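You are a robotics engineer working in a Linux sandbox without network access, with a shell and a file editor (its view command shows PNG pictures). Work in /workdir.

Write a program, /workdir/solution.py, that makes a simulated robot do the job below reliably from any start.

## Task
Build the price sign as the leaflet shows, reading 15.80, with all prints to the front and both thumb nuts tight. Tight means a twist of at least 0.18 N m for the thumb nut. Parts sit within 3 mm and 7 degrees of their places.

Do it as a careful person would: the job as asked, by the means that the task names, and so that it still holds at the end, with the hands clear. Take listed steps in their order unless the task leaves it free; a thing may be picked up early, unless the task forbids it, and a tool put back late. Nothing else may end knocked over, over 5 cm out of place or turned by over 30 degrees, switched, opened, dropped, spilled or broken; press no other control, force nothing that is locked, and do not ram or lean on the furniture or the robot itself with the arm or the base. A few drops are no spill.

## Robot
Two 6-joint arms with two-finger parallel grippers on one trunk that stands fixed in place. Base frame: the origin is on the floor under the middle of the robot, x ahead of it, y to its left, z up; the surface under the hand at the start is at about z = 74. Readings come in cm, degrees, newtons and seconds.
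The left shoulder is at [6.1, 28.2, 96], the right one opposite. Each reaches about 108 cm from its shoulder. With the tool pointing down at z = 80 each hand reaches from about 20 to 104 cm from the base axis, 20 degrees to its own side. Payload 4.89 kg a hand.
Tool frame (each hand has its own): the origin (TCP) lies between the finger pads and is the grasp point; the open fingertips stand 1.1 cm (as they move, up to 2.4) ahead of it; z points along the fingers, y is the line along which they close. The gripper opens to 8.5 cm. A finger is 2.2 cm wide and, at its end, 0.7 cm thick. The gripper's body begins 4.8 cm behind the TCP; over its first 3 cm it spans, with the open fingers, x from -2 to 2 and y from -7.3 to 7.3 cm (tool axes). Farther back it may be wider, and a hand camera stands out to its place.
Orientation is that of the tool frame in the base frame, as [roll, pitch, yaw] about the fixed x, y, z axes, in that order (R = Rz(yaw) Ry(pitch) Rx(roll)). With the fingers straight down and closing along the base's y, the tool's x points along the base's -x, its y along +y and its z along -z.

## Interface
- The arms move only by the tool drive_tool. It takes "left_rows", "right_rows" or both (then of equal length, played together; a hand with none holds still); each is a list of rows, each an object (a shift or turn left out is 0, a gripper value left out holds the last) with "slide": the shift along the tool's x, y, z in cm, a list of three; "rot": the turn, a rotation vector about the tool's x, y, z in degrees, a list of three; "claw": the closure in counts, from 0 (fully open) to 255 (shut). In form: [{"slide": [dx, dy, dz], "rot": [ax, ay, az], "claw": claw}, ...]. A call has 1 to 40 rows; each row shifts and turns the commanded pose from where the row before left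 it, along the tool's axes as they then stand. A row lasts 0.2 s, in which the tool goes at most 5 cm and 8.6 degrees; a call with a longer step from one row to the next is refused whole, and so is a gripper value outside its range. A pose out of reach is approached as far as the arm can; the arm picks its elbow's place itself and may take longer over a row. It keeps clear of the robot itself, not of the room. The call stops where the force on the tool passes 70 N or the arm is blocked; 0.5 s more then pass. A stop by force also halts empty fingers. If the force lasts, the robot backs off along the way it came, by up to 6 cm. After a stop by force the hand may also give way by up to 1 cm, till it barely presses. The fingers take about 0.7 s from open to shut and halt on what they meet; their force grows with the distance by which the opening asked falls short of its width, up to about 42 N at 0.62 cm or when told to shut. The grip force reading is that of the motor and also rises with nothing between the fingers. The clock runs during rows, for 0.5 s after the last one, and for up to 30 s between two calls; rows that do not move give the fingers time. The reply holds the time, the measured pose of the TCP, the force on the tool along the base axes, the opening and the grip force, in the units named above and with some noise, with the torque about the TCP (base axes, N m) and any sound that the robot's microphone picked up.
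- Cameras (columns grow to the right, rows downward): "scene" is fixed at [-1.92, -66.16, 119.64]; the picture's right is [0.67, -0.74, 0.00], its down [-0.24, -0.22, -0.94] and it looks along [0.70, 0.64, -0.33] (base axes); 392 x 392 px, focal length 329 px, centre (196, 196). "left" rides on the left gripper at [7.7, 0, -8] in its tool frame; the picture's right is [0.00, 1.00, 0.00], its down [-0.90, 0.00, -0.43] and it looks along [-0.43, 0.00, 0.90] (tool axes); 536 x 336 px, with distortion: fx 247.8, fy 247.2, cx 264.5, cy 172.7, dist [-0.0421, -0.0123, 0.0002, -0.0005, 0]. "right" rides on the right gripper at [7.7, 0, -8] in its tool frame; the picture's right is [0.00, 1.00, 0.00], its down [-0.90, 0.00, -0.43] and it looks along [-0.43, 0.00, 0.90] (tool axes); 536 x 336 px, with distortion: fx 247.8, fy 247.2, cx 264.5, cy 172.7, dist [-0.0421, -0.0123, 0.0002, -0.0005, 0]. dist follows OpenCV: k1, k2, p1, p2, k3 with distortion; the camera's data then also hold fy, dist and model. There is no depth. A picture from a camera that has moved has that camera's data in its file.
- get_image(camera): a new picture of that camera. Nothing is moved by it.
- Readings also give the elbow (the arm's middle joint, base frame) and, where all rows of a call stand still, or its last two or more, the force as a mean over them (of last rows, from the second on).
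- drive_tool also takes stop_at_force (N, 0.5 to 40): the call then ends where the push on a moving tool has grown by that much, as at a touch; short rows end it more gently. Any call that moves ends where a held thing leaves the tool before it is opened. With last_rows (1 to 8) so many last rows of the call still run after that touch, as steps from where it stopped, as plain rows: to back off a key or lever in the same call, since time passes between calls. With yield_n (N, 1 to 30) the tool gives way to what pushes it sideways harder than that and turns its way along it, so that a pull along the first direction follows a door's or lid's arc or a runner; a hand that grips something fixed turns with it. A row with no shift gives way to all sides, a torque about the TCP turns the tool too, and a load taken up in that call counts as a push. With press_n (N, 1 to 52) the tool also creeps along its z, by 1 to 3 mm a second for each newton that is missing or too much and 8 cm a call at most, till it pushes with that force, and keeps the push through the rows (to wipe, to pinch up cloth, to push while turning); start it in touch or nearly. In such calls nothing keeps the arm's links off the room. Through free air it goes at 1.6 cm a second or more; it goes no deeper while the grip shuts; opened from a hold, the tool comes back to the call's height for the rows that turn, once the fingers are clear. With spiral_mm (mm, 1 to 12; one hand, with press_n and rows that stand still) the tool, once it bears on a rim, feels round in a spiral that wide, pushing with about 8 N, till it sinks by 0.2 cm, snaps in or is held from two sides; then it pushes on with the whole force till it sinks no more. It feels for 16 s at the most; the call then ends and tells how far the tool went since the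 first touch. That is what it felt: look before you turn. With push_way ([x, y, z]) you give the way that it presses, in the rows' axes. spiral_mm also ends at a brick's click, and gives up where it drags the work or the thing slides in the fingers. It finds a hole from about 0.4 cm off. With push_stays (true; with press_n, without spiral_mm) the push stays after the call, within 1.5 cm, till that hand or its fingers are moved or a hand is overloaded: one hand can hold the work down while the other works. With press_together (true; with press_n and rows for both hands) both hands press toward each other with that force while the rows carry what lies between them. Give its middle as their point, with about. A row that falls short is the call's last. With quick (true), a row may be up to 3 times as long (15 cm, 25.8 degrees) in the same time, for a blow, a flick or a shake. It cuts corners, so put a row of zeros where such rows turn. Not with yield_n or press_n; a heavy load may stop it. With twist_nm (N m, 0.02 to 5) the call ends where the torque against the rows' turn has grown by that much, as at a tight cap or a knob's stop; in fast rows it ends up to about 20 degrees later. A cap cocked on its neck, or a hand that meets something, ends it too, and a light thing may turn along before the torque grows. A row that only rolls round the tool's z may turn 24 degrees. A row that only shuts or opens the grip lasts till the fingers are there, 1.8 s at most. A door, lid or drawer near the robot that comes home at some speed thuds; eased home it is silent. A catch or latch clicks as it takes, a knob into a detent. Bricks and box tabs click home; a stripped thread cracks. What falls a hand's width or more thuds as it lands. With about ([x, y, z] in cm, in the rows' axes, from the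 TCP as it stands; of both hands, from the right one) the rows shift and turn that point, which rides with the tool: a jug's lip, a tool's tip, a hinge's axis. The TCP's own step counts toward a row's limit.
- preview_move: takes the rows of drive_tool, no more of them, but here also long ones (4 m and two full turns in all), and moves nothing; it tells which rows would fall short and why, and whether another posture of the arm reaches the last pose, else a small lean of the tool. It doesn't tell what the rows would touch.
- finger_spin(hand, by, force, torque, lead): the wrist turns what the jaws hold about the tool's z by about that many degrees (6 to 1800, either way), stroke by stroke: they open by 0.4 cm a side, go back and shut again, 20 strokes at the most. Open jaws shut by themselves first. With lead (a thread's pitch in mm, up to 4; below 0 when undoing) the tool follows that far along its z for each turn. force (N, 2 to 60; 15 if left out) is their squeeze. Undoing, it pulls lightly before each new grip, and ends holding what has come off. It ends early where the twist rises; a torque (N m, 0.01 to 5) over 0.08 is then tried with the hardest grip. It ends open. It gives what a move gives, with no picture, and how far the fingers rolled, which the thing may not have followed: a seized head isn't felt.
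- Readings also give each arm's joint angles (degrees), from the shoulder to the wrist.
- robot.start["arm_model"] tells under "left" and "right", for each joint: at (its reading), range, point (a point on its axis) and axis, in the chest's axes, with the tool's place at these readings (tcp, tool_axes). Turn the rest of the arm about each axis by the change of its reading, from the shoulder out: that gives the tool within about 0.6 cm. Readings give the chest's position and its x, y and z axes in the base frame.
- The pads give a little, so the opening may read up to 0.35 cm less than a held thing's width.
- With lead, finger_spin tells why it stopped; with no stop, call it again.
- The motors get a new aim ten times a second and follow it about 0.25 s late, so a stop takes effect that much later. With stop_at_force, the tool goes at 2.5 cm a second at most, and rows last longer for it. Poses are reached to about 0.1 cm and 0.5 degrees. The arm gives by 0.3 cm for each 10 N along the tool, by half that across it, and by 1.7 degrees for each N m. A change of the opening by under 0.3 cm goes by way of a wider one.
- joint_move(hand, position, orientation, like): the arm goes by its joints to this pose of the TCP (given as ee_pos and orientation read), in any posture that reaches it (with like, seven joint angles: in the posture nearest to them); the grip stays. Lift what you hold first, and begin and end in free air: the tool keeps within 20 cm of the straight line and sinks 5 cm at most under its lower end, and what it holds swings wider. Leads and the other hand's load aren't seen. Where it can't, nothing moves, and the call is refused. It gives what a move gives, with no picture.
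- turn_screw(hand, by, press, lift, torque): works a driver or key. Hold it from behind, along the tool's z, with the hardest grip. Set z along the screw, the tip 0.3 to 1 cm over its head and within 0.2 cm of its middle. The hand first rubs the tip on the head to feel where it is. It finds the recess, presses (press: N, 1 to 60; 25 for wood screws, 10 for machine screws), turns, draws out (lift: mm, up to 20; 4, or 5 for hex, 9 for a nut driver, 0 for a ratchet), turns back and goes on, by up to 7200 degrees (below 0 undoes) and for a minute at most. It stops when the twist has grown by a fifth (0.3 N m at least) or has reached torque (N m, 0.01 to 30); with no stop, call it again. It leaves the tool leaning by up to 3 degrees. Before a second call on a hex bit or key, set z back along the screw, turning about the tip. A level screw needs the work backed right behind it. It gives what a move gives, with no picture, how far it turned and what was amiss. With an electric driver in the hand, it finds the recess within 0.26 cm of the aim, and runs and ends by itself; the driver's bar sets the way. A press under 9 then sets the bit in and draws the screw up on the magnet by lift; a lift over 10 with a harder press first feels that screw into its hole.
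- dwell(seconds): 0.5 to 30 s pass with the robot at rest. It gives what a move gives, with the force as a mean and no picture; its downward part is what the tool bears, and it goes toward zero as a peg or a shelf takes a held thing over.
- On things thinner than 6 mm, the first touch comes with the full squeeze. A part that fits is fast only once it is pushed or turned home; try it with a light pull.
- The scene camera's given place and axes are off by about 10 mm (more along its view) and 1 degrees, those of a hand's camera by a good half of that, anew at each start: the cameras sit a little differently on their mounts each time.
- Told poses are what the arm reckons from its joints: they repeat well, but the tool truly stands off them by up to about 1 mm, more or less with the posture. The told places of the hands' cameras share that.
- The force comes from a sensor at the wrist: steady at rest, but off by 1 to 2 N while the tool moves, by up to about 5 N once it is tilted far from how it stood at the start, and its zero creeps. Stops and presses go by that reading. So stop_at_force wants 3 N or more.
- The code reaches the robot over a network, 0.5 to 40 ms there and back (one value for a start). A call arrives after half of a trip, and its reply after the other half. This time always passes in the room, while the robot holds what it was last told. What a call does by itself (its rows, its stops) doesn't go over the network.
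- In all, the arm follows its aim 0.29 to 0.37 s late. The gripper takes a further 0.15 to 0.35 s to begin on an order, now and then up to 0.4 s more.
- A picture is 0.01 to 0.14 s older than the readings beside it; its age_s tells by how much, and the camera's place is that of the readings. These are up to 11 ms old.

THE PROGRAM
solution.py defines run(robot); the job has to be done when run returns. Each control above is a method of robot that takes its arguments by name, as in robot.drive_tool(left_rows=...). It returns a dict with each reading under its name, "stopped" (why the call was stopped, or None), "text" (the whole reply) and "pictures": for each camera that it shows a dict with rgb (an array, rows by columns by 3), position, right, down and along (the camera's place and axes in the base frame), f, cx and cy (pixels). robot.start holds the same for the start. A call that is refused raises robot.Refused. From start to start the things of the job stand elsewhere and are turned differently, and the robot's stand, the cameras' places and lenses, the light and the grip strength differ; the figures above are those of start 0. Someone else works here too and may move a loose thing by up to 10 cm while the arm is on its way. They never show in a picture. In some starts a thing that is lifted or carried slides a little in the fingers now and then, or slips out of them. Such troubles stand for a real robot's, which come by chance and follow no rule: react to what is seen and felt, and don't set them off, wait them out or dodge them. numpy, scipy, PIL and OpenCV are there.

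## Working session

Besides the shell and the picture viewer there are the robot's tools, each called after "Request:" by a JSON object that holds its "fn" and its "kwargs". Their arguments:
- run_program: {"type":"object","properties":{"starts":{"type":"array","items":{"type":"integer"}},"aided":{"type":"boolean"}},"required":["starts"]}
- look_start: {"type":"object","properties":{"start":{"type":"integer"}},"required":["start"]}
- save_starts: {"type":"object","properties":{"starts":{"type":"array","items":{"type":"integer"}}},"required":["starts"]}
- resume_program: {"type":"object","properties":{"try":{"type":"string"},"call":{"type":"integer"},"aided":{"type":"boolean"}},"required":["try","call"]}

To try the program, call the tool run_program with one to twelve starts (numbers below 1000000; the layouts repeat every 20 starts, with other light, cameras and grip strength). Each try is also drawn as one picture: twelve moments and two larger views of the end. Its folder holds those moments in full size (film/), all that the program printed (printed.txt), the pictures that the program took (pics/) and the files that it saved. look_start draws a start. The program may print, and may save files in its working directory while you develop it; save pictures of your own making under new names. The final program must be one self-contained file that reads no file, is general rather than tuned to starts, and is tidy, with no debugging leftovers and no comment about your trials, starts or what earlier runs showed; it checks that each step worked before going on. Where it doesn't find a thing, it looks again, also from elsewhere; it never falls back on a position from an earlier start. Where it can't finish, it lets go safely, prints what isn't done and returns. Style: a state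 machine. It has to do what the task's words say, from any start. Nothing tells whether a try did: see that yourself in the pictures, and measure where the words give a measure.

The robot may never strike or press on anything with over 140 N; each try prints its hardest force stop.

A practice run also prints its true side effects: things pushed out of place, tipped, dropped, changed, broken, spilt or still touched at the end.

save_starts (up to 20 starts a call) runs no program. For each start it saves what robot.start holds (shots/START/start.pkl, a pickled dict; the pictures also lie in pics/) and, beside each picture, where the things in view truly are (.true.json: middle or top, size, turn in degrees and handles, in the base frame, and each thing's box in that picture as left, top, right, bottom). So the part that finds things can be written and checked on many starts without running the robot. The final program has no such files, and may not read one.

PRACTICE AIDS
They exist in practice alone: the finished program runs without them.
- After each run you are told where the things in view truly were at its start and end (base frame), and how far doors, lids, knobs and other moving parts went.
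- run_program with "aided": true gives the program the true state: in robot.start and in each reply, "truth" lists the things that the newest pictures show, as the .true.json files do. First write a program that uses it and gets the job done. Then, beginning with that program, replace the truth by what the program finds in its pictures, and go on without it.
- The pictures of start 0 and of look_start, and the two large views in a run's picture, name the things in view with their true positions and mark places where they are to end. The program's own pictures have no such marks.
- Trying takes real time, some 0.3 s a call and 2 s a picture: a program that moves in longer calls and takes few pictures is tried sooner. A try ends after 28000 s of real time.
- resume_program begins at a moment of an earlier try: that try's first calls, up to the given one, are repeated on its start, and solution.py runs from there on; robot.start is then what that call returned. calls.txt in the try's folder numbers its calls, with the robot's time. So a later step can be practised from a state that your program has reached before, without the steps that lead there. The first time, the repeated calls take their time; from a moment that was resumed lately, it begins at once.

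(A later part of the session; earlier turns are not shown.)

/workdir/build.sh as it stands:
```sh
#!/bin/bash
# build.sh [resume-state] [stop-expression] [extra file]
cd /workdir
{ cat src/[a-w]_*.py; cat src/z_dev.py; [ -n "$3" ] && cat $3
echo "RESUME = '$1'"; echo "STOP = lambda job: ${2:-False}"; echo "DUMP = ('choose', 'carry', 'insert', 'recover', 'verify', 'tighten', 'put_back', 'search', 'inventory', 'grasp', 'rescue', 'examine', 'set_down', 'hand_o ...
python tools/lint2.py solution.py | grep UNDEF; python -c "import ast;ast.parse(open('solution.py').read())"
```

Request:
{"fn": "run_program", "kwargs": {"starts": [272,273,274,275,276,277,278,279,297,298,299,296]}}

```text
start 272: the program ran to its end; ended at 1292 s after 632 calls; force stops 0; side effects: none; picture: runs/058_start272/film.png
truly, at the start (base frame, cm): sign base middle [48.4, 0.6, 76.2], turned -85.0 degrees; number one tile middle [48.1, 31.2, 78.3], turned -76.0 degrees; number five tile middle [62.0, 14.1, 78.3], turned -95.0 degrees; decimal point tile middle [49.7, 24.8, 78.3], turned -76.0 degrees; number eight tile middle [63.8, 33.8, 78.3], turned -95.0 degrees; number zero tile middle [46.5, 37.6, 78.3], turned -76.0 degrees; unit tile middle [63.3, 27.3, 78.3], turned -95.0 degrees; grooved post middle [44.8, -34.5, 84.0], turned -127.0 degrees; grooved post middle [40.6, -40.2, 84.0], turned 53.0 degrees; middle bar middle [79.5, 0.3, 74.7], turned -85.0 degrees; name board middle [61.3, -22.1, 78.4], turned -85.0 degrees; top rail middle [74.3, -4.0, 75.3], turned 90.0 degrees; offer star middle [76.4, 20.2, 79.2], turned -103.0 degrees; thumb nut middle [36.5, -16.0, 74.8], turned -41.0 degrees; thumb nut middle [48.4, -25.3, 74.8], turned 136.0 degrees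; number six tile middle [44.9, 44.0, 78.3], turned -76.0 degrees
truly, at the end (base frame, cm): sign base middle [48.4, 0.6, 76.2], turned -85.0 degrees; number one tile middle [47.6, 10.4, 79.1], turned -85.0 degrees; number five tile middle [47.9, 6.3, 79.1], turned -86.0 degrees; decimal point tile middle [48.1, 3.2, 79.1], turned -85.0 degrees; number eight tile middle [48.4, 0.0, 79.1], turned -85.0 degrees; number zero tile middle [48.8, -4.1, 79.1], turned -85.0 degrees; unit tile middle [49.2, -8.6, 79.1], turned -85.0 degrees; grooved post middle [47.3, 13.8, 84.8], turned -88.0 degrees; grooved post middle [49.5, -12.6, 84.8], turned 93.0 degrees; middle bar middle [48.4, 0.6, 83.5], turned -85.0 degrees; name board middle [48.4, 0.6, 87.8], turned -85.0 degrees; top rail middle [48.4, 0.7, 92.9], turned 95.0 degrees; offer star middle [48.4, 0.7, 97.2], turned -85.0 degrees; thumb nut middle [47.3, 13.8, 93.6], turned -31.0 degrees; thumb nut middle [49.5, -12.6, 93.6], turned -173.0 degrees; number six tile middle [44.9, 44.0, 78.3], turned -76.0 degrees
inventory: not found: tile rack
carry: the part slipped out of the fingers
The sign is built, and both nuts are tight.

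start 273: the program ran to its end; ended at 1185 s after 570 calls; force stops 0; side effects: none; picture: runs/058_start273/film.png
truly, at the start (base frame, cm): sign base middle [64.7, -3.9, 76.2], turned -97.0 degrees; number one tile middle [49.2, 30.3, 78.3], turned -81.0 degrees; number five tile middle [64.2, 23.9, 78.3], turned -109.0 degrees; decimal point tile middle [50.2, 23.7, 78.3], turned -81.0 degrees; number eight tile middle [70.6, 42.6, 78.3], turned -109.0 degrees; number zero tile middle [48.1, 36.8, 78.3], turned -81.0 degrees; unit tile middle [68.5, 36.4, 78.3], turned -109.0 degrees; grooved post middle [67.6, -38.7, 84.0], turned -107.0 degrees; grooved post middle [65.5, -45.4, 84.0], turned 73.0 degrees; middle bar middle [43.7, -0.5, 74.7], turned 48.0 degrees; name board middle [78.7, -33.4, 78.4], turned -106.0 degrees; top rail middle [78.3, -1.1, 75.3], turned 72.0 degrees; offer star middle [82.5, 26.1, 79.2], turned -91.0 degrees; thumb nut middle [48.5, -28.6, 74.8], turned -117.0 degrees; thumb nut middle [54.5, -13.7, 74.8], turned -97.0 degrees; number three tile middle [66.4, 30.1, 78.3], turned -109.0 degrees
truly, at the end (base frame, cm): sign base middle [64.7, -3.9, 76.2], turned -97.0 degrees; number one tile middle [65.8, 5.9, 79.1], turned -97.0 degrees; number five tile middle [65.4, 1.8, 79.1], turned -97.0 degrees; decimal point tile middle [65.0, -1.3, 79.1], turned -97.0 degrees; number eight tile middle [64.6, -4.5, 79.1], turned -97.0 degrees; number zero tile middle [64.1, -8.6, 79.1], turned -97.0 degrees; unit tile middle [63.6, -13.1, 79.1], turned -97.0 degrees; grooved post middle [66.3, 9.3, 84.8], turned -99.0 degrees; grooved post middle [63.1, -17.0, 84.8], turned 81.0 degrees; middle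 bar middle [64.7, -3.9, 83.5], turned 83.0 degrees; name board middle [64.7, -3.8, 87.8], turned -97.0 degrees; top rail middle [64.7, -3.8, 92.9], turned 83.0 degrees; offer star middle [64.8, -3.8, 97.2], turned -97.0 degrees; thumb nut middle [63.1, -17.0, 93.6], turned -62.0 degrees; thumb nut middle [66.3, 9.3, 93.6], turned -55.0 degrees; number six tile middle [47.1, 43.3, 78.3], turned -81.0 degrees
The sign is built, and both nuts are tight.

start 274: the program ran to its end; ended at 1225 s after 585 calls; force stops 0; side effects: none; picture: runs/058_start274/film.png
truly, at the start (base frame, cm): sign base middle [66.6, -0.2, 76.2], turned -90.0 degrees; number one tile middle [58.2, 28.8, 78.3], turned -85.0 degrees; number five tile middle [67.8, 25.7, 78.3], turned -87.0 degrees; decimal point tile middle [58.8, 22.2, 78.3], turned -85.0 degrees; number eight tile middle [66.7, 45.5, 78.3], turned -87.0 degrees; number zero tile middle [57.6, 35.4, 78.3], turned -85.0 degrees; unit tile middle [67.1, 38.9, 78.3], turned -87.0 degrees; grooved post middle [56.5, -37.2, 84.0], turned -103.0 degrees; grooved post middle [54.9, -44.0, 84.0], turned 77.0 degrees; middle bar middle [52.3, -6.0, 74.7], turned -121.0 degrees; name board middle [78.9, -31.7, 78.4], turned -82.0 degrees; top rail middle [78.4, -2.3, 75.3], turned -91.0 degrees; offer star middle [77.5, 29.2, 79.2], turned -102.0 degrees; thumb nut middle [37.7, -17.6, 74.8], turned 50.0 degrees; thumb nut middle [69.2, -25.1, 74.8], turned 116.0 degrees; number six tile middle [57.1, 41.9, 78.3], turned -85.0 degrees
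truly, at the end (base frame, cm): sign base middle [66.6, -0.2, 76.2], turned -90.0 degrees; number one tile middle [66.5, 9.6, 79.1], turned -90.0 degrees; number five tile middle [66.5, 5.5, 79.1], turned -90.0 degrees; decimal point tile middle [66.5, 2.4, 79.1], turned -89.0 degrees; number eight tile middle [66.6, -0.9, 79.1], turned -89.0 degrees; number zero tile middle [66.6, -5.0, 79.1], turned -90.0 degrees; unit tile middle [66.7, -9.5, 79.1], turned -90.0 degrees; grooved post middle [66.5, 13.1, 84.8], turned -92.0 degrees; grooved post middle [66.6, -13.5, 84.8], turned 88.0 degrees; middle bar middle [66.6, -0.2, 83.5], turned -90.0 degrees; name board middle [66.5, -0.2, 87.8], turned -90.0 degrees; top rail middle [66.7, -0.2, 92.9], turned -90.0 degrees; offer star middle [66.6, -0.1, 97.2], turned -90.0 degrees; thumb nut middle [66.6, -13.5, 93.6], turned 101.0 degrees; thumb nut middle [66.5, 13.1, 93.6], turned 158.0 degrees; number six tile middle [57.1, 41.9, 78.3], turned -85.0 degrees
The sign is built, and both nuts are tight.

start 275: the program ran to its end; ended at 1187 s after 578 calls; force stops 0; side effects: none; picture: runs/058_start275/film.png
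truly, at the start (base frame, cm): sign base middle [57.1, 7.7, 76.2], turned -81.0 degrees; number one tile middle [36.9, 29.4, 78.3], turned -112.0 degrees; number five tile middle [64.0, 33.4, 78.3], turned -92.0 degrees; decimal point tile middle [34.4, 23.2, 78.3], turned -112.0 degrees; number eight tile middle [64.8, 53.2, 78.3], turned -92.0 degrees; number zero tile middle [39.4, 35.5, 78.3], turned -112.0 degrees; unit tile middle [64.6, 46.6, 78.3], turned -92.0 degrees; grooved post middle [47.9, -29.2, 84.0], turned -53.0 degrees; grooved post middle [52.1, -34.8, 84.0], turned 127.0 degrees; middle bar middle [36.5, 3.5, 74.7], turned -84.0 degrees; name board middle [73.1, -24.6, 78.4], turned -71.0 degrees; top rail middle [73.4, 8.1, 75.3], turned 66.0 degrees; offer star middle [77.6, 37.6, 79.2], turned -75.0 degrees; thumb nut middle [43.0, -1.3, 74.8], turned -33.0 degrees; thumb nut middle [53.9, -11.9, 74.8], turned -166.0 degrees; number six tile middle [41.8, 41.6, 78.3], turned -112.0 degrees
truly, at the end (base frame, cm): sign base middle [57.1, 7.7, 76.2], turned -81.0 degrees; number one tile middle [55.5, 17.5, 79.1], turned -81.0 degrees; number five tile middle [56.1, 13.4, 79.1], turned -81.0 degrees; decimal point tile middle [56.7, 10.2, 79.1], turned -81.0 degrees; number eight tile middle [57.1, 7.0, 79.1], turned -81.0 degrees; number zero tile middle [57.8, 3.0, 79.1], turned -81.0 degrees; unit tile middle [58.4, -1.4, 79.1], turned -81.0 degrees; grooved post middle [55.0, 20.8, 84.8], turned -83.0 degrees; grooved post middle [59.1, -5.4, 84.8], turned 97.0 degrees; middle bar middle [57.1, 7.7, 83.5], turned -81.0 degrees; name board middle [57.0, 7.7, 87.8], turned -81.0 degrees; top rail middle [57.1, 7.7, 92.9], turned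 -81.0 degrees; offer star middle [57.1, 7.6, 97.2], turned -81.0 degrees; thumb nut middle [55.0, 20.8, 93.6], turned -114.0 degrees; thumb nut middle [59.1, -5.4, 93.6], turned -141.0 degrees; number six tile middle [41.8, 41.6, 78.3], turned -112.0 degrees
The sign is built, and both nuts are tight.

start 276: the program ran to its end; ended at 1219 s after 607 calls; force stops 0; side effects: none; picture: runs/058_start276/film.png
truly, at the start (base frame, cm): sign base middle [63.5, 4.0, 76.2], turned -92.0 degrees; number one tile middle [38.9, 27.9, 78.3], turned -111.0 degrees; number five tile middle [60.8, 27.9, 78.3], turned -87.0 degrees; decimal point tile middle [36.6, 21.8, 78.3], turned -111.0 degrees; number eight tile middle [59.8, 47.6, 78.3], turned -87.0 degrees; number zero tile middle [41.2, 34.1, 78.3], turned -111.0 degrees; unit tile middle [60.2, 41.0, 78.3], turned -87.0 degrees; grooved post middle [48.6, -26.3, 84.0], turned -95.0 degrees; grooved post middle [48.0, -33.3, 84.0], turned 85.0 degrees; middle bar middle [43.3, 2.8, 74.7], turned 27.0 degrees; name board middle [66.6, -29.0, 78.4], turned -83.0 degrees; top rail middle [73.4, 10.5, 75.3], turned 94.0 degrees; offer star middle [74.1, 31.9, 79.2], turned -104.0 degrees; thumb nut middle [37.0, -7.7, 74.8], turned 57.0 degrees; thumb nut middle [47.2, -19.4, 74.8], turned 47.0 degrees; number six tile middle [43.6, 40.3, 78.3], turned -111.0 degrees
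truly, at the end (base frame, cm): sign base middle [63.5, 4.0, 76.2], turned -92.0 degrees; number one tile middle [63.8, 13.8, 79.1], turned -92.0 degrees; number five tile middle [63.7, 9.7, 79.1], turned -93.0 degrees; decimal point tile middle [63.5, 6.5, 79.1], turned -92.0 degrees; number eight tile middle [63.4, 3.3, 79.1], turned -92.0 degrees; number zero tile middle [63.3, -0.8, 79.1], turned -92.0 degrees; unit tile middle [63.1, -5.3, 79.1], turned -92.0 degrees; grooved post middle [64.0, 17.2, 84.8], turned -94.0 degrees; grooved post middle [62.9, -9.3, 84.8], turned 85.0 degrees; middle bar middle [63.5, 3.9, 83.5], turned -92.0 degrees; name board middle [63.5, 3.9, 87.8], turned -92.0 degrees; top rail middle [63.5, 4.0, 92.9], turned 88.0 degrees; offer star middle [63.5, 4.0, 97.2], turned -92.0 degrees; thumb nut middle [64.0, 17.2, 93.6], turned 59.0 degrees; thumb nut middle [62.9, -9.3, 93.6], turned 50.0 degrees; number six tile middle [43.6, 40.3, 78.3], turned -111.0 degrees
grasp: the fingers did not close on the bar
find: the bar is not where it was
The sign is built, and both nuts are tight.

start 277: the program ran to its end; ended at 1137 s after 555 calls; force stops 0; side effects: none; picture: runs/058_start277/film.png
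truly, at the start (base frame, cm): sign base middle [47.5, 4.5, 76.2], turned 177.0 degrees; number one tile middle [51.1, 25.1, 78.3], turned -62.0 degrees; number five tile middle [69.0, 16.8, 78.3], turned -90.0 degrees; decimal point tile middle [54.2, 19.3, 78.3], turned -62.0 degrees; number eight tile middle [68.9, 36.6, 78.3], turned -90.0 degrees; number zero tile middle [48.1, 31.0, 78.3], turned -62.0 degrees; unit tile middle [69.0, 30.0, 78.3], turned -90.0 degrees; grooved post middle [58.6, -33.8, 84.0], turned -80.0 degrees; grooved post middle [59.8, -40.7, 84.0], turned 100.0 degrees; middle bar middle [43.7, -17.6, 74.7], turned 96.0 degrees; name board middle [82.8, -30.4, 78.4], turned -94.0 degrees; top rail middle [77.3, -1.8, 75.3], turned 62.0 degrees; offer star middle [79.1, 30.0, 79.2], turned -105.0 degrees; thumb nut middle [61.7, -20.8, 74.8], turned -107.0 degrees; thumb nut middle [65.0, -27.1, 74.8], turned -46.0 degrees; number six tile middle [45.0, 36.8, 78.3], turned -62.0 degrees
truly, at the end (base frame, cm): sign base middle [47.5, 4.5, 76.2], turned 177.0 degrees; number one tile middle [57.4, 4.0, 79.1], turned 177.0 degrees; number five tile middle [53.3, 4.3, 79.1], turned 177.0 degrees; decimal point tile middle [50.0, 4.4, 79.1], turned 177.0 degrees; number eight tile middle [46.8, 4.5, 79.1], turned 177.0 degrees; number zero tile middle [42.8, 4.7, 79.1], turned 177.0 degrees; unit tile middle [38.2, 4.9, 79.1], turned 177.0 degrees; grooved post middle [60.8, 3.9, 84.8], turned 176.0 degrees; grooved post middle [34.2, 5.1, 84.8], turned -5.0 degrees; middle bar middle [47.5, 4.5, 83.5], turned -3.0 degrees; name board middle [47.5, 4.5, 87.8], turned 177.0 degrees; top rail middle [47.5, 4.4, 92.9], turned -3.0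 degrees; offer star middle [47.5, 4.4, 97.2], turned 177.0 degrees; thumb nut middle [60.8, 3.9, 93.6], turned -158.0 degrees; thumb nut middle [34.2, 5.1, 93.6], turned -83.0 degrees; number six tile middle [45.0, 36.8, 78.3], turned -62.0 degrees
The sign is built, and both nuts are tight.

start 278: the program ran to its end; ended at 1213 s after 588 calls; force stops 0; side effects: none; picture: runs/058_start278/film.png
truly, at the start (base frame, cm): sign base middle [55.8, 0.8, 76.2], turned -97.0 degrees; number one tile middle [36.7, 24.8, 78.3], turned -90.0 degrees; number five tile middle [61.9, 30.0, 78.3], turned -96.0 degrees; decimal point tile middle [36.6, 18.2, 78.3], turned -90.0 degrees; number eight tile middle [63.9, 49.7, 78.3], turned -96.0 degrees; number zero tile middle [36.7, 31.4, 78.3], turned -90.0 degrees; unit tile middle [63.3, 43.1, 78.3], turned -96.0 degrees; grooved post middle [41.1, -30.2, 84.0], turned -114.0 degrees; grooved post middle [38.3, -36.6, 84.0], turned 66.0 degrees; middle bar middle [38.2, -8.5, 74.7], turned -89.0 degrees; name board middle [70.6, -19.3, 78.4], turned -114.0 degrees; top rail middle [71.3, 8.2, 75.3], turned -115.0 degrees; offer star middle [72.7, 31.4, 79.2], turned -109.0 degrees; thumb nut middle [45.4, -13.2, 74.8], turned 164.0 degrees; thumb nut middle [46.4, -18.8, 74.8], turned 150.0 degrees; name board holder middle [70.6, -19.3, 75.0], turned -114.0 degrees
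truly, at the end (base frame, cm): sign base middle [55.8, 0.8, 76.2], turned -97.0 degrees; number one tile middle [57.0, 10.5, 79.1], turned -97.0 degrees; number five tile middle [56.5, 6.5, 79.1], turned -97.0 degrees; decimal point tile middle [56.1, 3.4, 79.1], turned -97.0 degrees; number eight tile middle [55.7, 0.1, 79.1], turned -96.0 degrees; number zero tile middle [55.2, -4.0, 79.1], turned -97.0 degrees; unit tile middle [54.7, -8.4, 79.1], turned -97.0 degrees; grooved post middle [57.4, 13.9, 84.8], turned -98.0 degrees; grooved post middle [54.2, -12.4, 84.8], turned 81.0 degrees; middle bar middle [55.8, 0.7, 83.5], turned -97.0 degrees; name board middle [55.8, 0.8, 87.8], turned -97.0 degrees; top rail middle [55.8, 0.8, 92.9], turned 83.0 degrees; offer star middle [55.6, 0.8, 97.2], turned -97.0 degrees; thumb nut middle [57.4, 13.9, 93.6], turned -159.0 degrees; thumb nut middle [54.2, -12.4, 93.6], turned -160.0 degrees; number six tile middle [36.8, 38.0, 78.3], turned -90.0 degrees
The sign is built, and both nuts are tight.

start 279: the program ran to its end; ended at 1203 s after 596 calls; force stops 0; side effects: none; picture: runs/058_start279/film.png
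truly, at the start (base frame, cm): sign base middle [60.3, 0.9, 76.2], turned -87.0 degrees; number one tile middle [49.9, 30.3, 78.3], turned -114.0 degrees; number five tile middle [65.7, 22.5, 78.3], turned -85.0 degrees; decimal point tile middle [47.3, 24.3, 78.3], turned -114.0 degrees; number eight tile middle [63.8, 42.2, 78.3], turned -85.0 degrees; number zero tile middle [52.6, 36.4, 78.3], turned -114.0 degrees; unit tile middle [64.5, 35.6, 78.3], turned -85.0 degrees; grooved post middle [55.2, -38.0, 84.0], turned -116.0 degrees; grooved post middle [52.1, -44.2, 84.0], turned 64.0 degrees; middle bar middle [37.5, -8.4, 74.7], turned -17.0 degrees; name board middle [73.7, -33.9, 78.4], turned -97.0 degrees; top rail middle [72.0, -0.7, 75.3], turned -95.0 degrees; offer star middle [73.3, 31.6, 79.2], turned -105.0 degrees; thumb nut middle [35.3, -22.6, 74.8], turned 26.0 degrees; thumb nut middle [41.8, -20.2, 74.8], turned -69.0 degrees; number six tile middle [55.2, 42.4, 78.3], turned -114.0 degrees
truly, at the end (base frame, cm): sign base middle [60.3, 0.9, 76.2], turned -87.0 degrees; number one tile middle [59.8, 10.8, 79.1], turned -87.0 degrees; number five tile middle [60.0, 6.7, 79.1], turned -88.0 degrees; decimal point tile middle [60.1, 3.5, 79.1], turned -87.0 degrees; number eight tile middle [60.3, 0.3, 79.1], turned -87.0 degrees; number zero tile middle [60.5, -3.8, 79.1], turned -87.0 degrees; unit tile middle [60.8, -8.3, 79.1], turned -87.0 degrees; grooved post middle [59.6, 14.2, 84.8], turned -89.0 degrees; grooved post middle [61.0, -12.4, 84.8], turned 91.0 degrees; middle bar middle [60.3, 0.9, 83.5], turned 93.0 degrees; name board middle [60.3, 0.9, 87.8], turned -87.0 degrees; top rail middle [60.3, 1.0, 92.9], turned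 -87.0 degrees; offer star middle [60.3, 1.0, 97.2], turned -87.0 degrees; thumb nut middle [61.0, -12.4, 93.6], turned 81.0 degrees; thumb nut middle [59.6, 14.2, 93.6], turned -21.0 degrees; number six tile middle [55.2, 42.4, 78.3], turned -114.0 degrees
The sign is built, and both nuts are tight.

start 297: the program ran to its end; ended at 1161 s after 583 calls; force stops 0; side effects: none; picture: runs/058_start297/film.png
truly, at the start (base frame, cm): sign base middle [47.5, 4.5, 76.2], turned 177.0 degrees; number one tile middle [51.1, 25.1, 78.3], turned -62.0 degrees; number five tile middle [69.0, 16.8, 78.3], turned -90.0 degrees; decimal point tile middle [54.2, 19.3, 78.3], turned -62.0 degrees; number eight tile middle [68.9, 36.6, 78.3], turned -90.0 degrees; number zero tile middle [48.1, 31.0, 78.3], turned -62.0 degrees; unit tile middle [69.0, 30.0, 78.3], turned -90.0 degrees; grooved post middle [58.6, -33.8, 84.0], turned -80.0 degrees; grooved post middle [59.8, -40.7, 84.0], turned 100.0 degrees; middle bar middle [43.7, -17.6, 74.7], turned 96.0 degrees; name board middle [82.8, -30.4, 78.4], turned -94.0 degrees; top rail middle [77.3, -1.8, 75.3], turned 62.0 degrees; offer star middle [79.1, 30.0, 79.2], turned -105.0 degrees; thumb nut middle [61.7, -20.8, 74.8], turned -107.0 degrees; thumb nut middle [65.0, -27.1, 74.8], turned -46.0 degrees; number three tile middle [69.0, 23.4, 78.3], turned -90.0 degrees
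truly, at the end (base frame, cm): sign base middle [47.5, 4.5, 76.2], turned 177.0 degrees; number one tile middle [57.3, 4.1, 79.1], turned 177.0 degrees; number five tile middle [53.3, 4.3, 79.1], turned 177.0 degrees; decimal point tile middle [50.1, 4.4, 79.1], turned 177.0 degrees; number eight tile middle [46.9, 4.5, 79.1], turned 177.0 degrees; number zero tile middle [42.8, 4.8, 79.1], turned 177.0 degrees; unit tile middle [38.3, 4.9, 79.1], turned 177.0 degrees; grooved post middle [60.7, 3.9, 84.8], turned 176.0 degrees; grooved post middle [34.2, 5.1, 84.8], turned -5.0 degrees; middle bar middle [47.5, 4.5, 83.5], turned -2.0 degrees; name board middle [47.5, 4.5, 87.8], turned 178.0 degrees; top rail middle [47.5, 4.5, 92.9], turned -2.0 degrees; offer star middle [47.5, 4.5, 97.2], turned 178.0 degrees; thumb nut middle [60.7, 3.9, 93.6], turned -148.0 degrees; thumb nut middle [34.2, 5.1, 93.6], turned -80.0 degrees; number six tile middle [45.0, 36.8, 78.3], turned -62.0 degrees
carry: the base is not where it was
The sign is built, and both nuts are tight.

start 298: the program ran to its end; ended at 1233 s after 614 calls; force stops 0; side effects: none; picture: runs/058_start298/film.png
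truly, at the start (base frame, cm): sign base middle [55.8, 0.8, 76.2], turned -97.0 degrees; number one tile middle [36.7, 24.8, 78.3], turned -90.0 degrees; number five tile middle [61.9, 30.0, 78.3], turned -96.0 degrees; decimal point tile middle [36.6, 18.2, 78.3], turned -90.0 degrees; number eight tile middle [63.9, 49.7, 78.3], turned -96.0 degrees; number zero tile middle [36.7, 31.4, 78.3], turned -90.0 degrees; unit tile middle [63.3, 43.1, 78.3], turned -96.0 degrees; grooved post middle [41.1, -30.2, 84.0], turned -114.0 degrees; grooved post middle [38.3, -36.6, 84.0], turned 66.0 degrees; middle bar middle [38.2, -8.5, 74.7], turned -89.0 degrees; name board middle [70.6, -19.3, 78.4], turned -114.0 degrees; top rail middle [71.3, 8.2, 75.3], turned -115.0 degrees; offer star middle [72.7, 31.4, 79.2], turned -109.0 degrees; thumb nut middle [45.4, -13.2, 74.8], turned 164.0 degrees; thumb nut middle [46.4, -18.8, 74.8], turned 150.0 degrees; number six tile middle [36.7, 38.0, 78.3], turned -90.0 degrees
truly, at the end (base frame, cm): sign base middle [55.8, 0.8, 76.2], turned -97.0 degrees; number one tile middle [57.0, 10.5, 79.1], turned -97.0 degrees; number five tile middle [56.5, 6.5, 79.1], turned -98.0 degrees; decimal point tile middle [56.1, 3.3, 79.1], turned -97.0 degrees; number eight tile middle [55.7, 0.2, 79.1], turned -97.0 degrees; number zero tile middle [55.2, -3.9, 79.1], turned -97.0 degrees; unit tile middle [54.7, -8.4, 79.1], turned -97.0 degrees; grooved post middle [57.4, 13.9, 84.8], turned -98.0 degrees; grooved post middle [54.2, -12.4, 84.8], turned 81.0 degrees; middle bar middle [55.9, 0.8, 83.5], turned -97.0 degrees; name board middle [55.9, 0.8, 87.8], turned -97.0 degrees; top rail middle [55.9, 0.8, 92.9], turned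 84.0 degrees; offer star middle [55.9, 0.8, 97.2], turned -97.0 degrees; thumb nut middle [57.4, 13.9, 93.6], turned -157.0 degrees; thumb nut middle [54.2, -12.4, 93.6], turned -166.0 degrees; number six tile middle [36.7, 38.0, 78.3], turned -90.0 degrees
verify: the star does not sit right
The sign is built, and both nuts are tight.

start 299: the program ran to its end; ended at 1228 s after 601 calls; force stops 0; side effects: none; picture: runs/058_start299/film.png
truly, at the start (base frame, cm): sign base middle [60.3, 0.9, 76.2], turned -87.0 degrees; number one tile middle [49.9, 30.3, 78.3], turned -114.0 degrees; number five tile middle [65.7, 22.5, 78.3], turned -85.0 degrees; decimal point tile middle [47.3, 24.3, 78.3], turned -114.0 degrees; number eight tile middle [63.8, 42.2, 78.3], turned -85.0 degrees; number zero tile middle [52.6, 36.4, 78.3], turned -114.0 degrees; unit tile middle [64.5, 35.6, 78.3], turned -85.0 degrees; grooved post middle [55.2, -38.0, 84.0], turned -116.0 degrees; grooved post middle [52.1, -44.2, 84.0], turned 64.0 degrees; middle bar middle [37.5, -8.4, 74.7], turned -17.0 degrees; name board middle [73.7, -33.9, 78.4], turned -97.0 degrees; top rail middle [72.0, -0.7, 75.3], turned -95.0 degrees; offer star middle [73.3, 31.6, 79.2], turned -105.0 degrees; thumb nut middle [35.3, -22.6, 74.8], turned 26.0 degrees; thumb nut middle [41.8, -20.2, 74.8], turned -69.0 degrees; number six tile middle [55.2, 42.4, 78.3], turned -114.0 degrees
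truly, at the end (base frame, cm): sign base middle [60.3, 0.9, 76.2], turned -87.0 degrees; number one tile middle [59.8, 10.9, 79.1], turned -87.0 degrees; number five tile middle [59.9, 6.7, 79.1], turned -88.0 degrees; decimal point tile middle [60.1, 3.5, 79.1], turned -87.0 degrees; number eight tile middle [60.3, 0.3, 79.1], turned -87.0 degrees; number zero tile middle [60.5, -3.8, 79.1], turned -87.0 degrees; unit tile middle [60.8, -8.3, 79.1], turned -87.0 degrees; grooved post middle [59.6, 14.2, 84.8], turned -89.0 degrees; grooved post middle [61.0, -12.4, 84.8], turned 91.0 degrees; middle bar middle [60.3, 0.9, 83.5], turned 93.0 degrees; name board middle [60.3, 1.0, 87.8], turned -87.0 degrees; top rail middle [60.4, 1.0, 92.9], turned -87.0 degrees; offer star middle [60.4, 1.0, 97.2], turned -87.0 degrees; thumb nut middle [61.0, -12.4, 93.6], turned 72.0 degrees; thumb nut middle [59.6, 14.2, 93.6], turned -20.0 degrees; number six tile middle [55.2, 42.4, 78.3], turned -114.0 degrees
inventory: not found: tile rack
approach: the rail is not where it was
The sign is built, and both nuts are tight.

start 296: the program ran to its end; ended at 1386 s after 648 calls; force stops 0; side effects: none; picture: runs/058_start296/film.png
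truly, at the start (base frame, cm): sign base middle [63.5, 4.0, 76.2], turned -92.0 degrees; number one tile middle [38.9, 27.9, 78.3], turned -111.0 degrees; number five tile middle [60.8, 27.9, 78.3], turned -87.0 degrees; decimal point tile middle [36.6, 21.8, 78.3], turned -111.0 degrees; number eight tile middle [59.8, 47.6, 78.3], turned -87.0 degrees; number zero tile middle [41.2, 34.1, 78.3], turned -111.0 degrees; unit tile middle [60.2, 41.0, 78.3], turned -87.0 degrees; grooved post middle [48.6, -26.3, 84.0], turned -95.0 degrees; grooved post middle [48.0, -33.3, 84.0], turned 85.0 degrees; middle bar middle [43.3, 2.8, 74.7], turned 27.0 degrees; name board middle [66.6, -29.0, 78.4], turned -83.0 degrees; top rail middle [73.4, 10.5, 75.3], turned 94.0 degrees; offer star middle [74.1, 31.9, 79.2], turned -104.0 degrees; thumb nut middle [37.0, -7.7, 74.8], turned 57.0 degrees; thumb nut middle [47.2, -19.4, 74.8], turned 47.0 degrees; number three tile middle [60.5, 34.4, 78.3], turned -87.0 degrees
truly, at the end (base frame, cm): sign base middle [63.5, 4.0, 76.2], turned -92.0 degrees; number one tile middle [63.9, 13.8, 79.1], turned -92.0 degrees; number five tile middle [63.7, 9.8, 79.1], turned -92.0 degrees; decimal point tile middle [63.6, 6.5, 79.1], turned -92.0 degrees; number eight tile middle [63.4, 3.3, 79.1], turned -92.0 degrees; number zero tile middle [63.3, -0.7, 79.1], turned -92.0 degrees; unit tile middle [63.1, -5.3, 79.1], turned -92.0 degrees; grooved post middle [64.0, 17.2, 84.8], turned -94.0 degrees; grooved post middle [63.0, -9.3, 84.8], turned 86.0 degrees; middle bar middle [63.5, 4.0, 83.5], turned 88.0 degrees; name board middle [63.5, 4.0, 87.8], turned -92.0 degrees; top rail middle [63.5, 4.0, 92.9], turned 87.0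 degrees; offer star middle [63.6, 4.0, 97.2], turned -93.0 degrees; thumb nut middle [64.0, 17.2, 93.6], turned 56.0 degrees; thumb nut middle [63.0, -9.2, 93.6], turned 28.0 degrees; number six tile middle [43.6, 40.3, 78.3], turned -111.0 degrees
The sign is built, and both nuts are tight.
```

```bash
cd /workdir; cat > /tmp/058.txt <<'E'
272: 48.4 0.6 -85 | 47.6 10.4 -85, 47.9 6.3 -86, 48.1 3.2 -85, 48.4 0.0 -85, 48.8 -4.1 -85, 49.2 -8.6 -85, 47.3 13.8 -88, 49.5 -12.6 93, 48.4 0.6 -85, 48.4 0.6 -85, 48.4 0.7 95, 48.4 0.7 -85, 47.3 13.8 0, 49.5 -12.6 0
273: 64.7 -3.9 -97 | 65.8 5.9 -97, 65.4 1.8 -97, 65.0 -1.3 -97, 64.6 -4.5 -97, 64.1 -8.6 -97, 63.6 -13.1 -97, 66.3 9.3 -99, 63.1 -17.0 81, 64.7 -3.9 83, 64.7 -3.8 -97, 64.7 -3.8 83, 64.8 -3.8 -97, 63.1 -17.0 0, 66.3 9.3 0
274: 66.6 -0.2 -90 | 66.5 9.6 -90, 66.5 5.5 -90, 66.5 2.4 -89, 66.6 -0.9 -89, 66.6 -5.0 -90, 66.7 -9.5 -90, 66.5 13.1 -92, 66.6 -13.5 88, 66.6 -0.2 -90, 66.5 -0.2 -90, 66.7 -0.2 -90, 66.6 -0.1 -90, 66.6 -13.5 0, 66.5 13.1 0
275: 57.1 7.7 -81 | 55.5 17.5 -81, 56.1 13.4 -81, 56.7 10.2 -81, 57.1 7.0 -81, 57.8 3.0 -81, 58.4 -1.4 -81, 55.0 20.8 -83, 59.1 -5.4 97, 57.1 7.7 -81, 57.0 7.7 -81, 57.1 7.7 -81, 57.1 7.6 -81, 55.0 20.8 0, 59.1 -5.4 0
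276: 63.5 4.0 -92 | 63.8 13.8 -92, 63.7 9.7 -93, 63.5 6.5 -92, 63.4 3.3 -92, 63.3 -0.8 -92, 63.1 -5.3 -92, 64.0 17.2 -94, 62.9 -9.3 85, 63.5 3.9 -92, 63.5 3.9 -92, 63.5 4.0 88, 63.5 4.0 -92, 64.0 17.2 0, 62.9 -9.3 0
277: 47.5 4.5 177 | 57.4 4.0 177, 53.3 4.3 177, 50.0 4.4 177, 46.8 4.5 177, 42.8 4.7 177, 38.2 4.9 177, 60.8 3.9 176, 34.2 5.1 -5, 47.5 4.5 -3, 47.5 4.5 177, 47.5 4.4 -3, 47.5 4.4 177, 60.8 3.9 0, 34.2 5.1 0
278: 55.8 0.8 -97 | 57.0 10.5 -97, 56.5 6.5 -97, 56.1 3.4 -97, 55.7 0.1 -96, 55.2 -4.0 -97, 54.7 -8.4 -97, 57.4 13.9 -98, 54.2 -12.4 81, 55.8 0.7 -97, 55.8 0.8 -97, 55.8 0.8 83, 55.6 0.8 -97, 57.4 13.9 0, 54.2 -12.4 0
279: 60.3 0.9 -87 | 59.8 10.8 -87, 60.0 6.7 -88, 60.1 3.5 -87, 60.3 0.3 -87, 60.5 -3.8 -87, 60.8 -8.3 -87, 59.6 14.2 -89, 61.0 -12.4 91, 60.3 0.9 93, 60.3 0.9 -87, 60.3 1.0 -87, 60.3 1.0 -87, 61.0 -12.4 0, 59.6 14.2 0
297: 47.5 4.5 177 | 57.3 4.1 177, 53.3 4.3 177, 50.1 4.4 177, 46.9 4.5 177, 42.8 4.8 177, 38.3 4.9 177, 60.7 3.9 176, 34.2 5.1 -5, 47.5 4.5 -2, 47.5 4.5 178, 47.5 4.5 -2, 47.5 4.5 178, 60.7 3.9 0, 34.2 5.1 0
298: 55.8 0.8 -97 | 57.0 10.5 -97, 56.5 6.5 -98, 56.1 3.3 -97, 55.7 0.2 -97, 55.2 -3.9 -97, 54.7 -8.4 -97, 57.4 13.9 -98, 54.2 -12.4 81, 55.9 0.8 -97, 55.9 0.8 -97, 55.9 0.8 84, 55.9 0.8 -97, 57.4 13.9 0, 54.2 -12.4 0
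299: 60.3 0.9 -87 | 59.8 10.9 -87, 59.9 6.7 -88, 60.1 3.5 -87, 60.3 0.3 -87, 60.5 -3.8 -87, 60.8 -8.3 -87, 59.6 14.2 -89, 61.0 -12.4 91, 60.3 0.9 93, 60.3 1.0 -87, 60.4 1.0 -87, 60.4 1.0 -87, 61.0 -12.4 0, 59.6 14.2 0
296: 63.5 4.0 -92 | 63.9 13.8 -92, 63.7 9.8 -92, 63.6 6.5 -92, 63.4 3.3 -92, 63.3 -0.7 -92, 63.1 -5.3 -92, 64.0 17.2 -94, 63.0 -9.3 86, 63.5 4.0 88, 63.5 4.0 -92, 63.5 4.0 87, 63.6 4.0 -93, 64.0 17.2 0, 63.0 -9.2 0
E
python tools/offsets.py /tmp/058.txt; for f in runs/04[3-9]*/notes.txt runs/05*/notes.txt; do grep -A4 "verify star" $f | grep "   verify " | sed "s|^|$(echo $f | cut -d/ -f2)|"; done | cut -c1-170
```

```text
272 max off 0.10 (rail) max turn 3.0
273 max off 0.14 (star) max turn 2.0
274 max off 0.11 (5) max turn 2.0
275 max off 0.13 (unit) max turn 2.0
276 max off 0.13 (1) max turn 3.0
277 max off 0.10 (rail) max turn 2.0
278 max off 0.20 (star) max turn 2.0
279 max off 0.10 (rail) max turn 2.0
297 max off 0.09 (0) max turn 2.0
298 max off 0.10 (post) max turn 2.0
299 max off 0.14 (rail) max turn 2.0
296 max off 0.11 (8) max turn 2.0
048_start230    verify 0.9 [-0.02  0.06 -0.05  2.09 -0.22 -0.09] [] err -0.01 -0.19 0.00 yaw -0.1 tilt 2
048_start231    verify 0.9 [-0.02  0.05  0.    0.33  0.22  0.38] [] err 0.00 -0.05 0.00 yaw 0.4 tilt 0
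048_start232    verify 0.89 [-0.04  0.07  0.    0.54  0.28  0.52] [] err -0.13 0.10 0.00 yaw 0.3 tilt 0
048_start233    verify 0.93 [0.01 0.02 0.03 0.08 0.01 0.41] [] err 0.14 -0.06 0.00 yaw -0.3 tilt 0
048_start234    verify 0.76 [ 0.    0.03 -0.09  0.49 -0.2   0.01] [] err -0.09 0.01 0.00 yaw -0.4 tilt 2
049_start232    verify 0.94 [-0.01  0.11  0.01  0.8  -0.01  0.16] [] err -0.08 -0.01 0.00 yaw 0.3 tilt 0
049_start235    verify 0.92 [ 0.03  0.1  -0.03  0.75 -0.19  0.12] [] err -0.01 0.08 0.00 yaw 0.1 tilt 0
049_start236    verify 0.71 [-0.03  0.06 -0.04  0.56  0.24  0.03] [] err 0.01 0.05 0.00 yaw -0.0 tilt 0
050_start226    verify 0.88 [-0.04  0.07 -0.02  0.62  0.17 -0.16] [] err 0.02 -0.05 0.00 yaw -0.1 tilt 0
051_start237    verify 0.96 [-0.01 -0.04  0.03 -0.31  0.15  0.08] [] err -0.01 0.09 0.00 yaw 179.6 tilt 0
051_start239    verify 0.72 [ 0.01  0.07 -0.01  0.48 -0.06  0.37] [] err -0.03 0.13 0.00 yaw 0.1 tilt 0
051_start240    verify 0.85 [ 0.02  0.04 -0.01  0.31 -0.22  0.24] [] err -0.04 0.10 0.00 yaw 0.6 tilt 0
051_start241    verify 0.88 [-0.    0.05  0.02  0.46 -0.07  0.22] [] err -0.05 0.11 0.00 yaw 0.2 tilt 0
051_start243    verify 0.91 [ 0.02  0.03  0.02  0.19 -0.19  0.08] [] err -0.02 -0.06 0.00 yaw -0.1 tilt 0
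051_start244    verify 0.94 [-0.03 -0.09 -0.   -0.49  0.22 -0.47] [] err 0.01 0.07 0.00 yaw 0.2 tilt 0
```

```bash
cd /workdir && ./build.sh '' False drops.py
```

```text
(no output)
```

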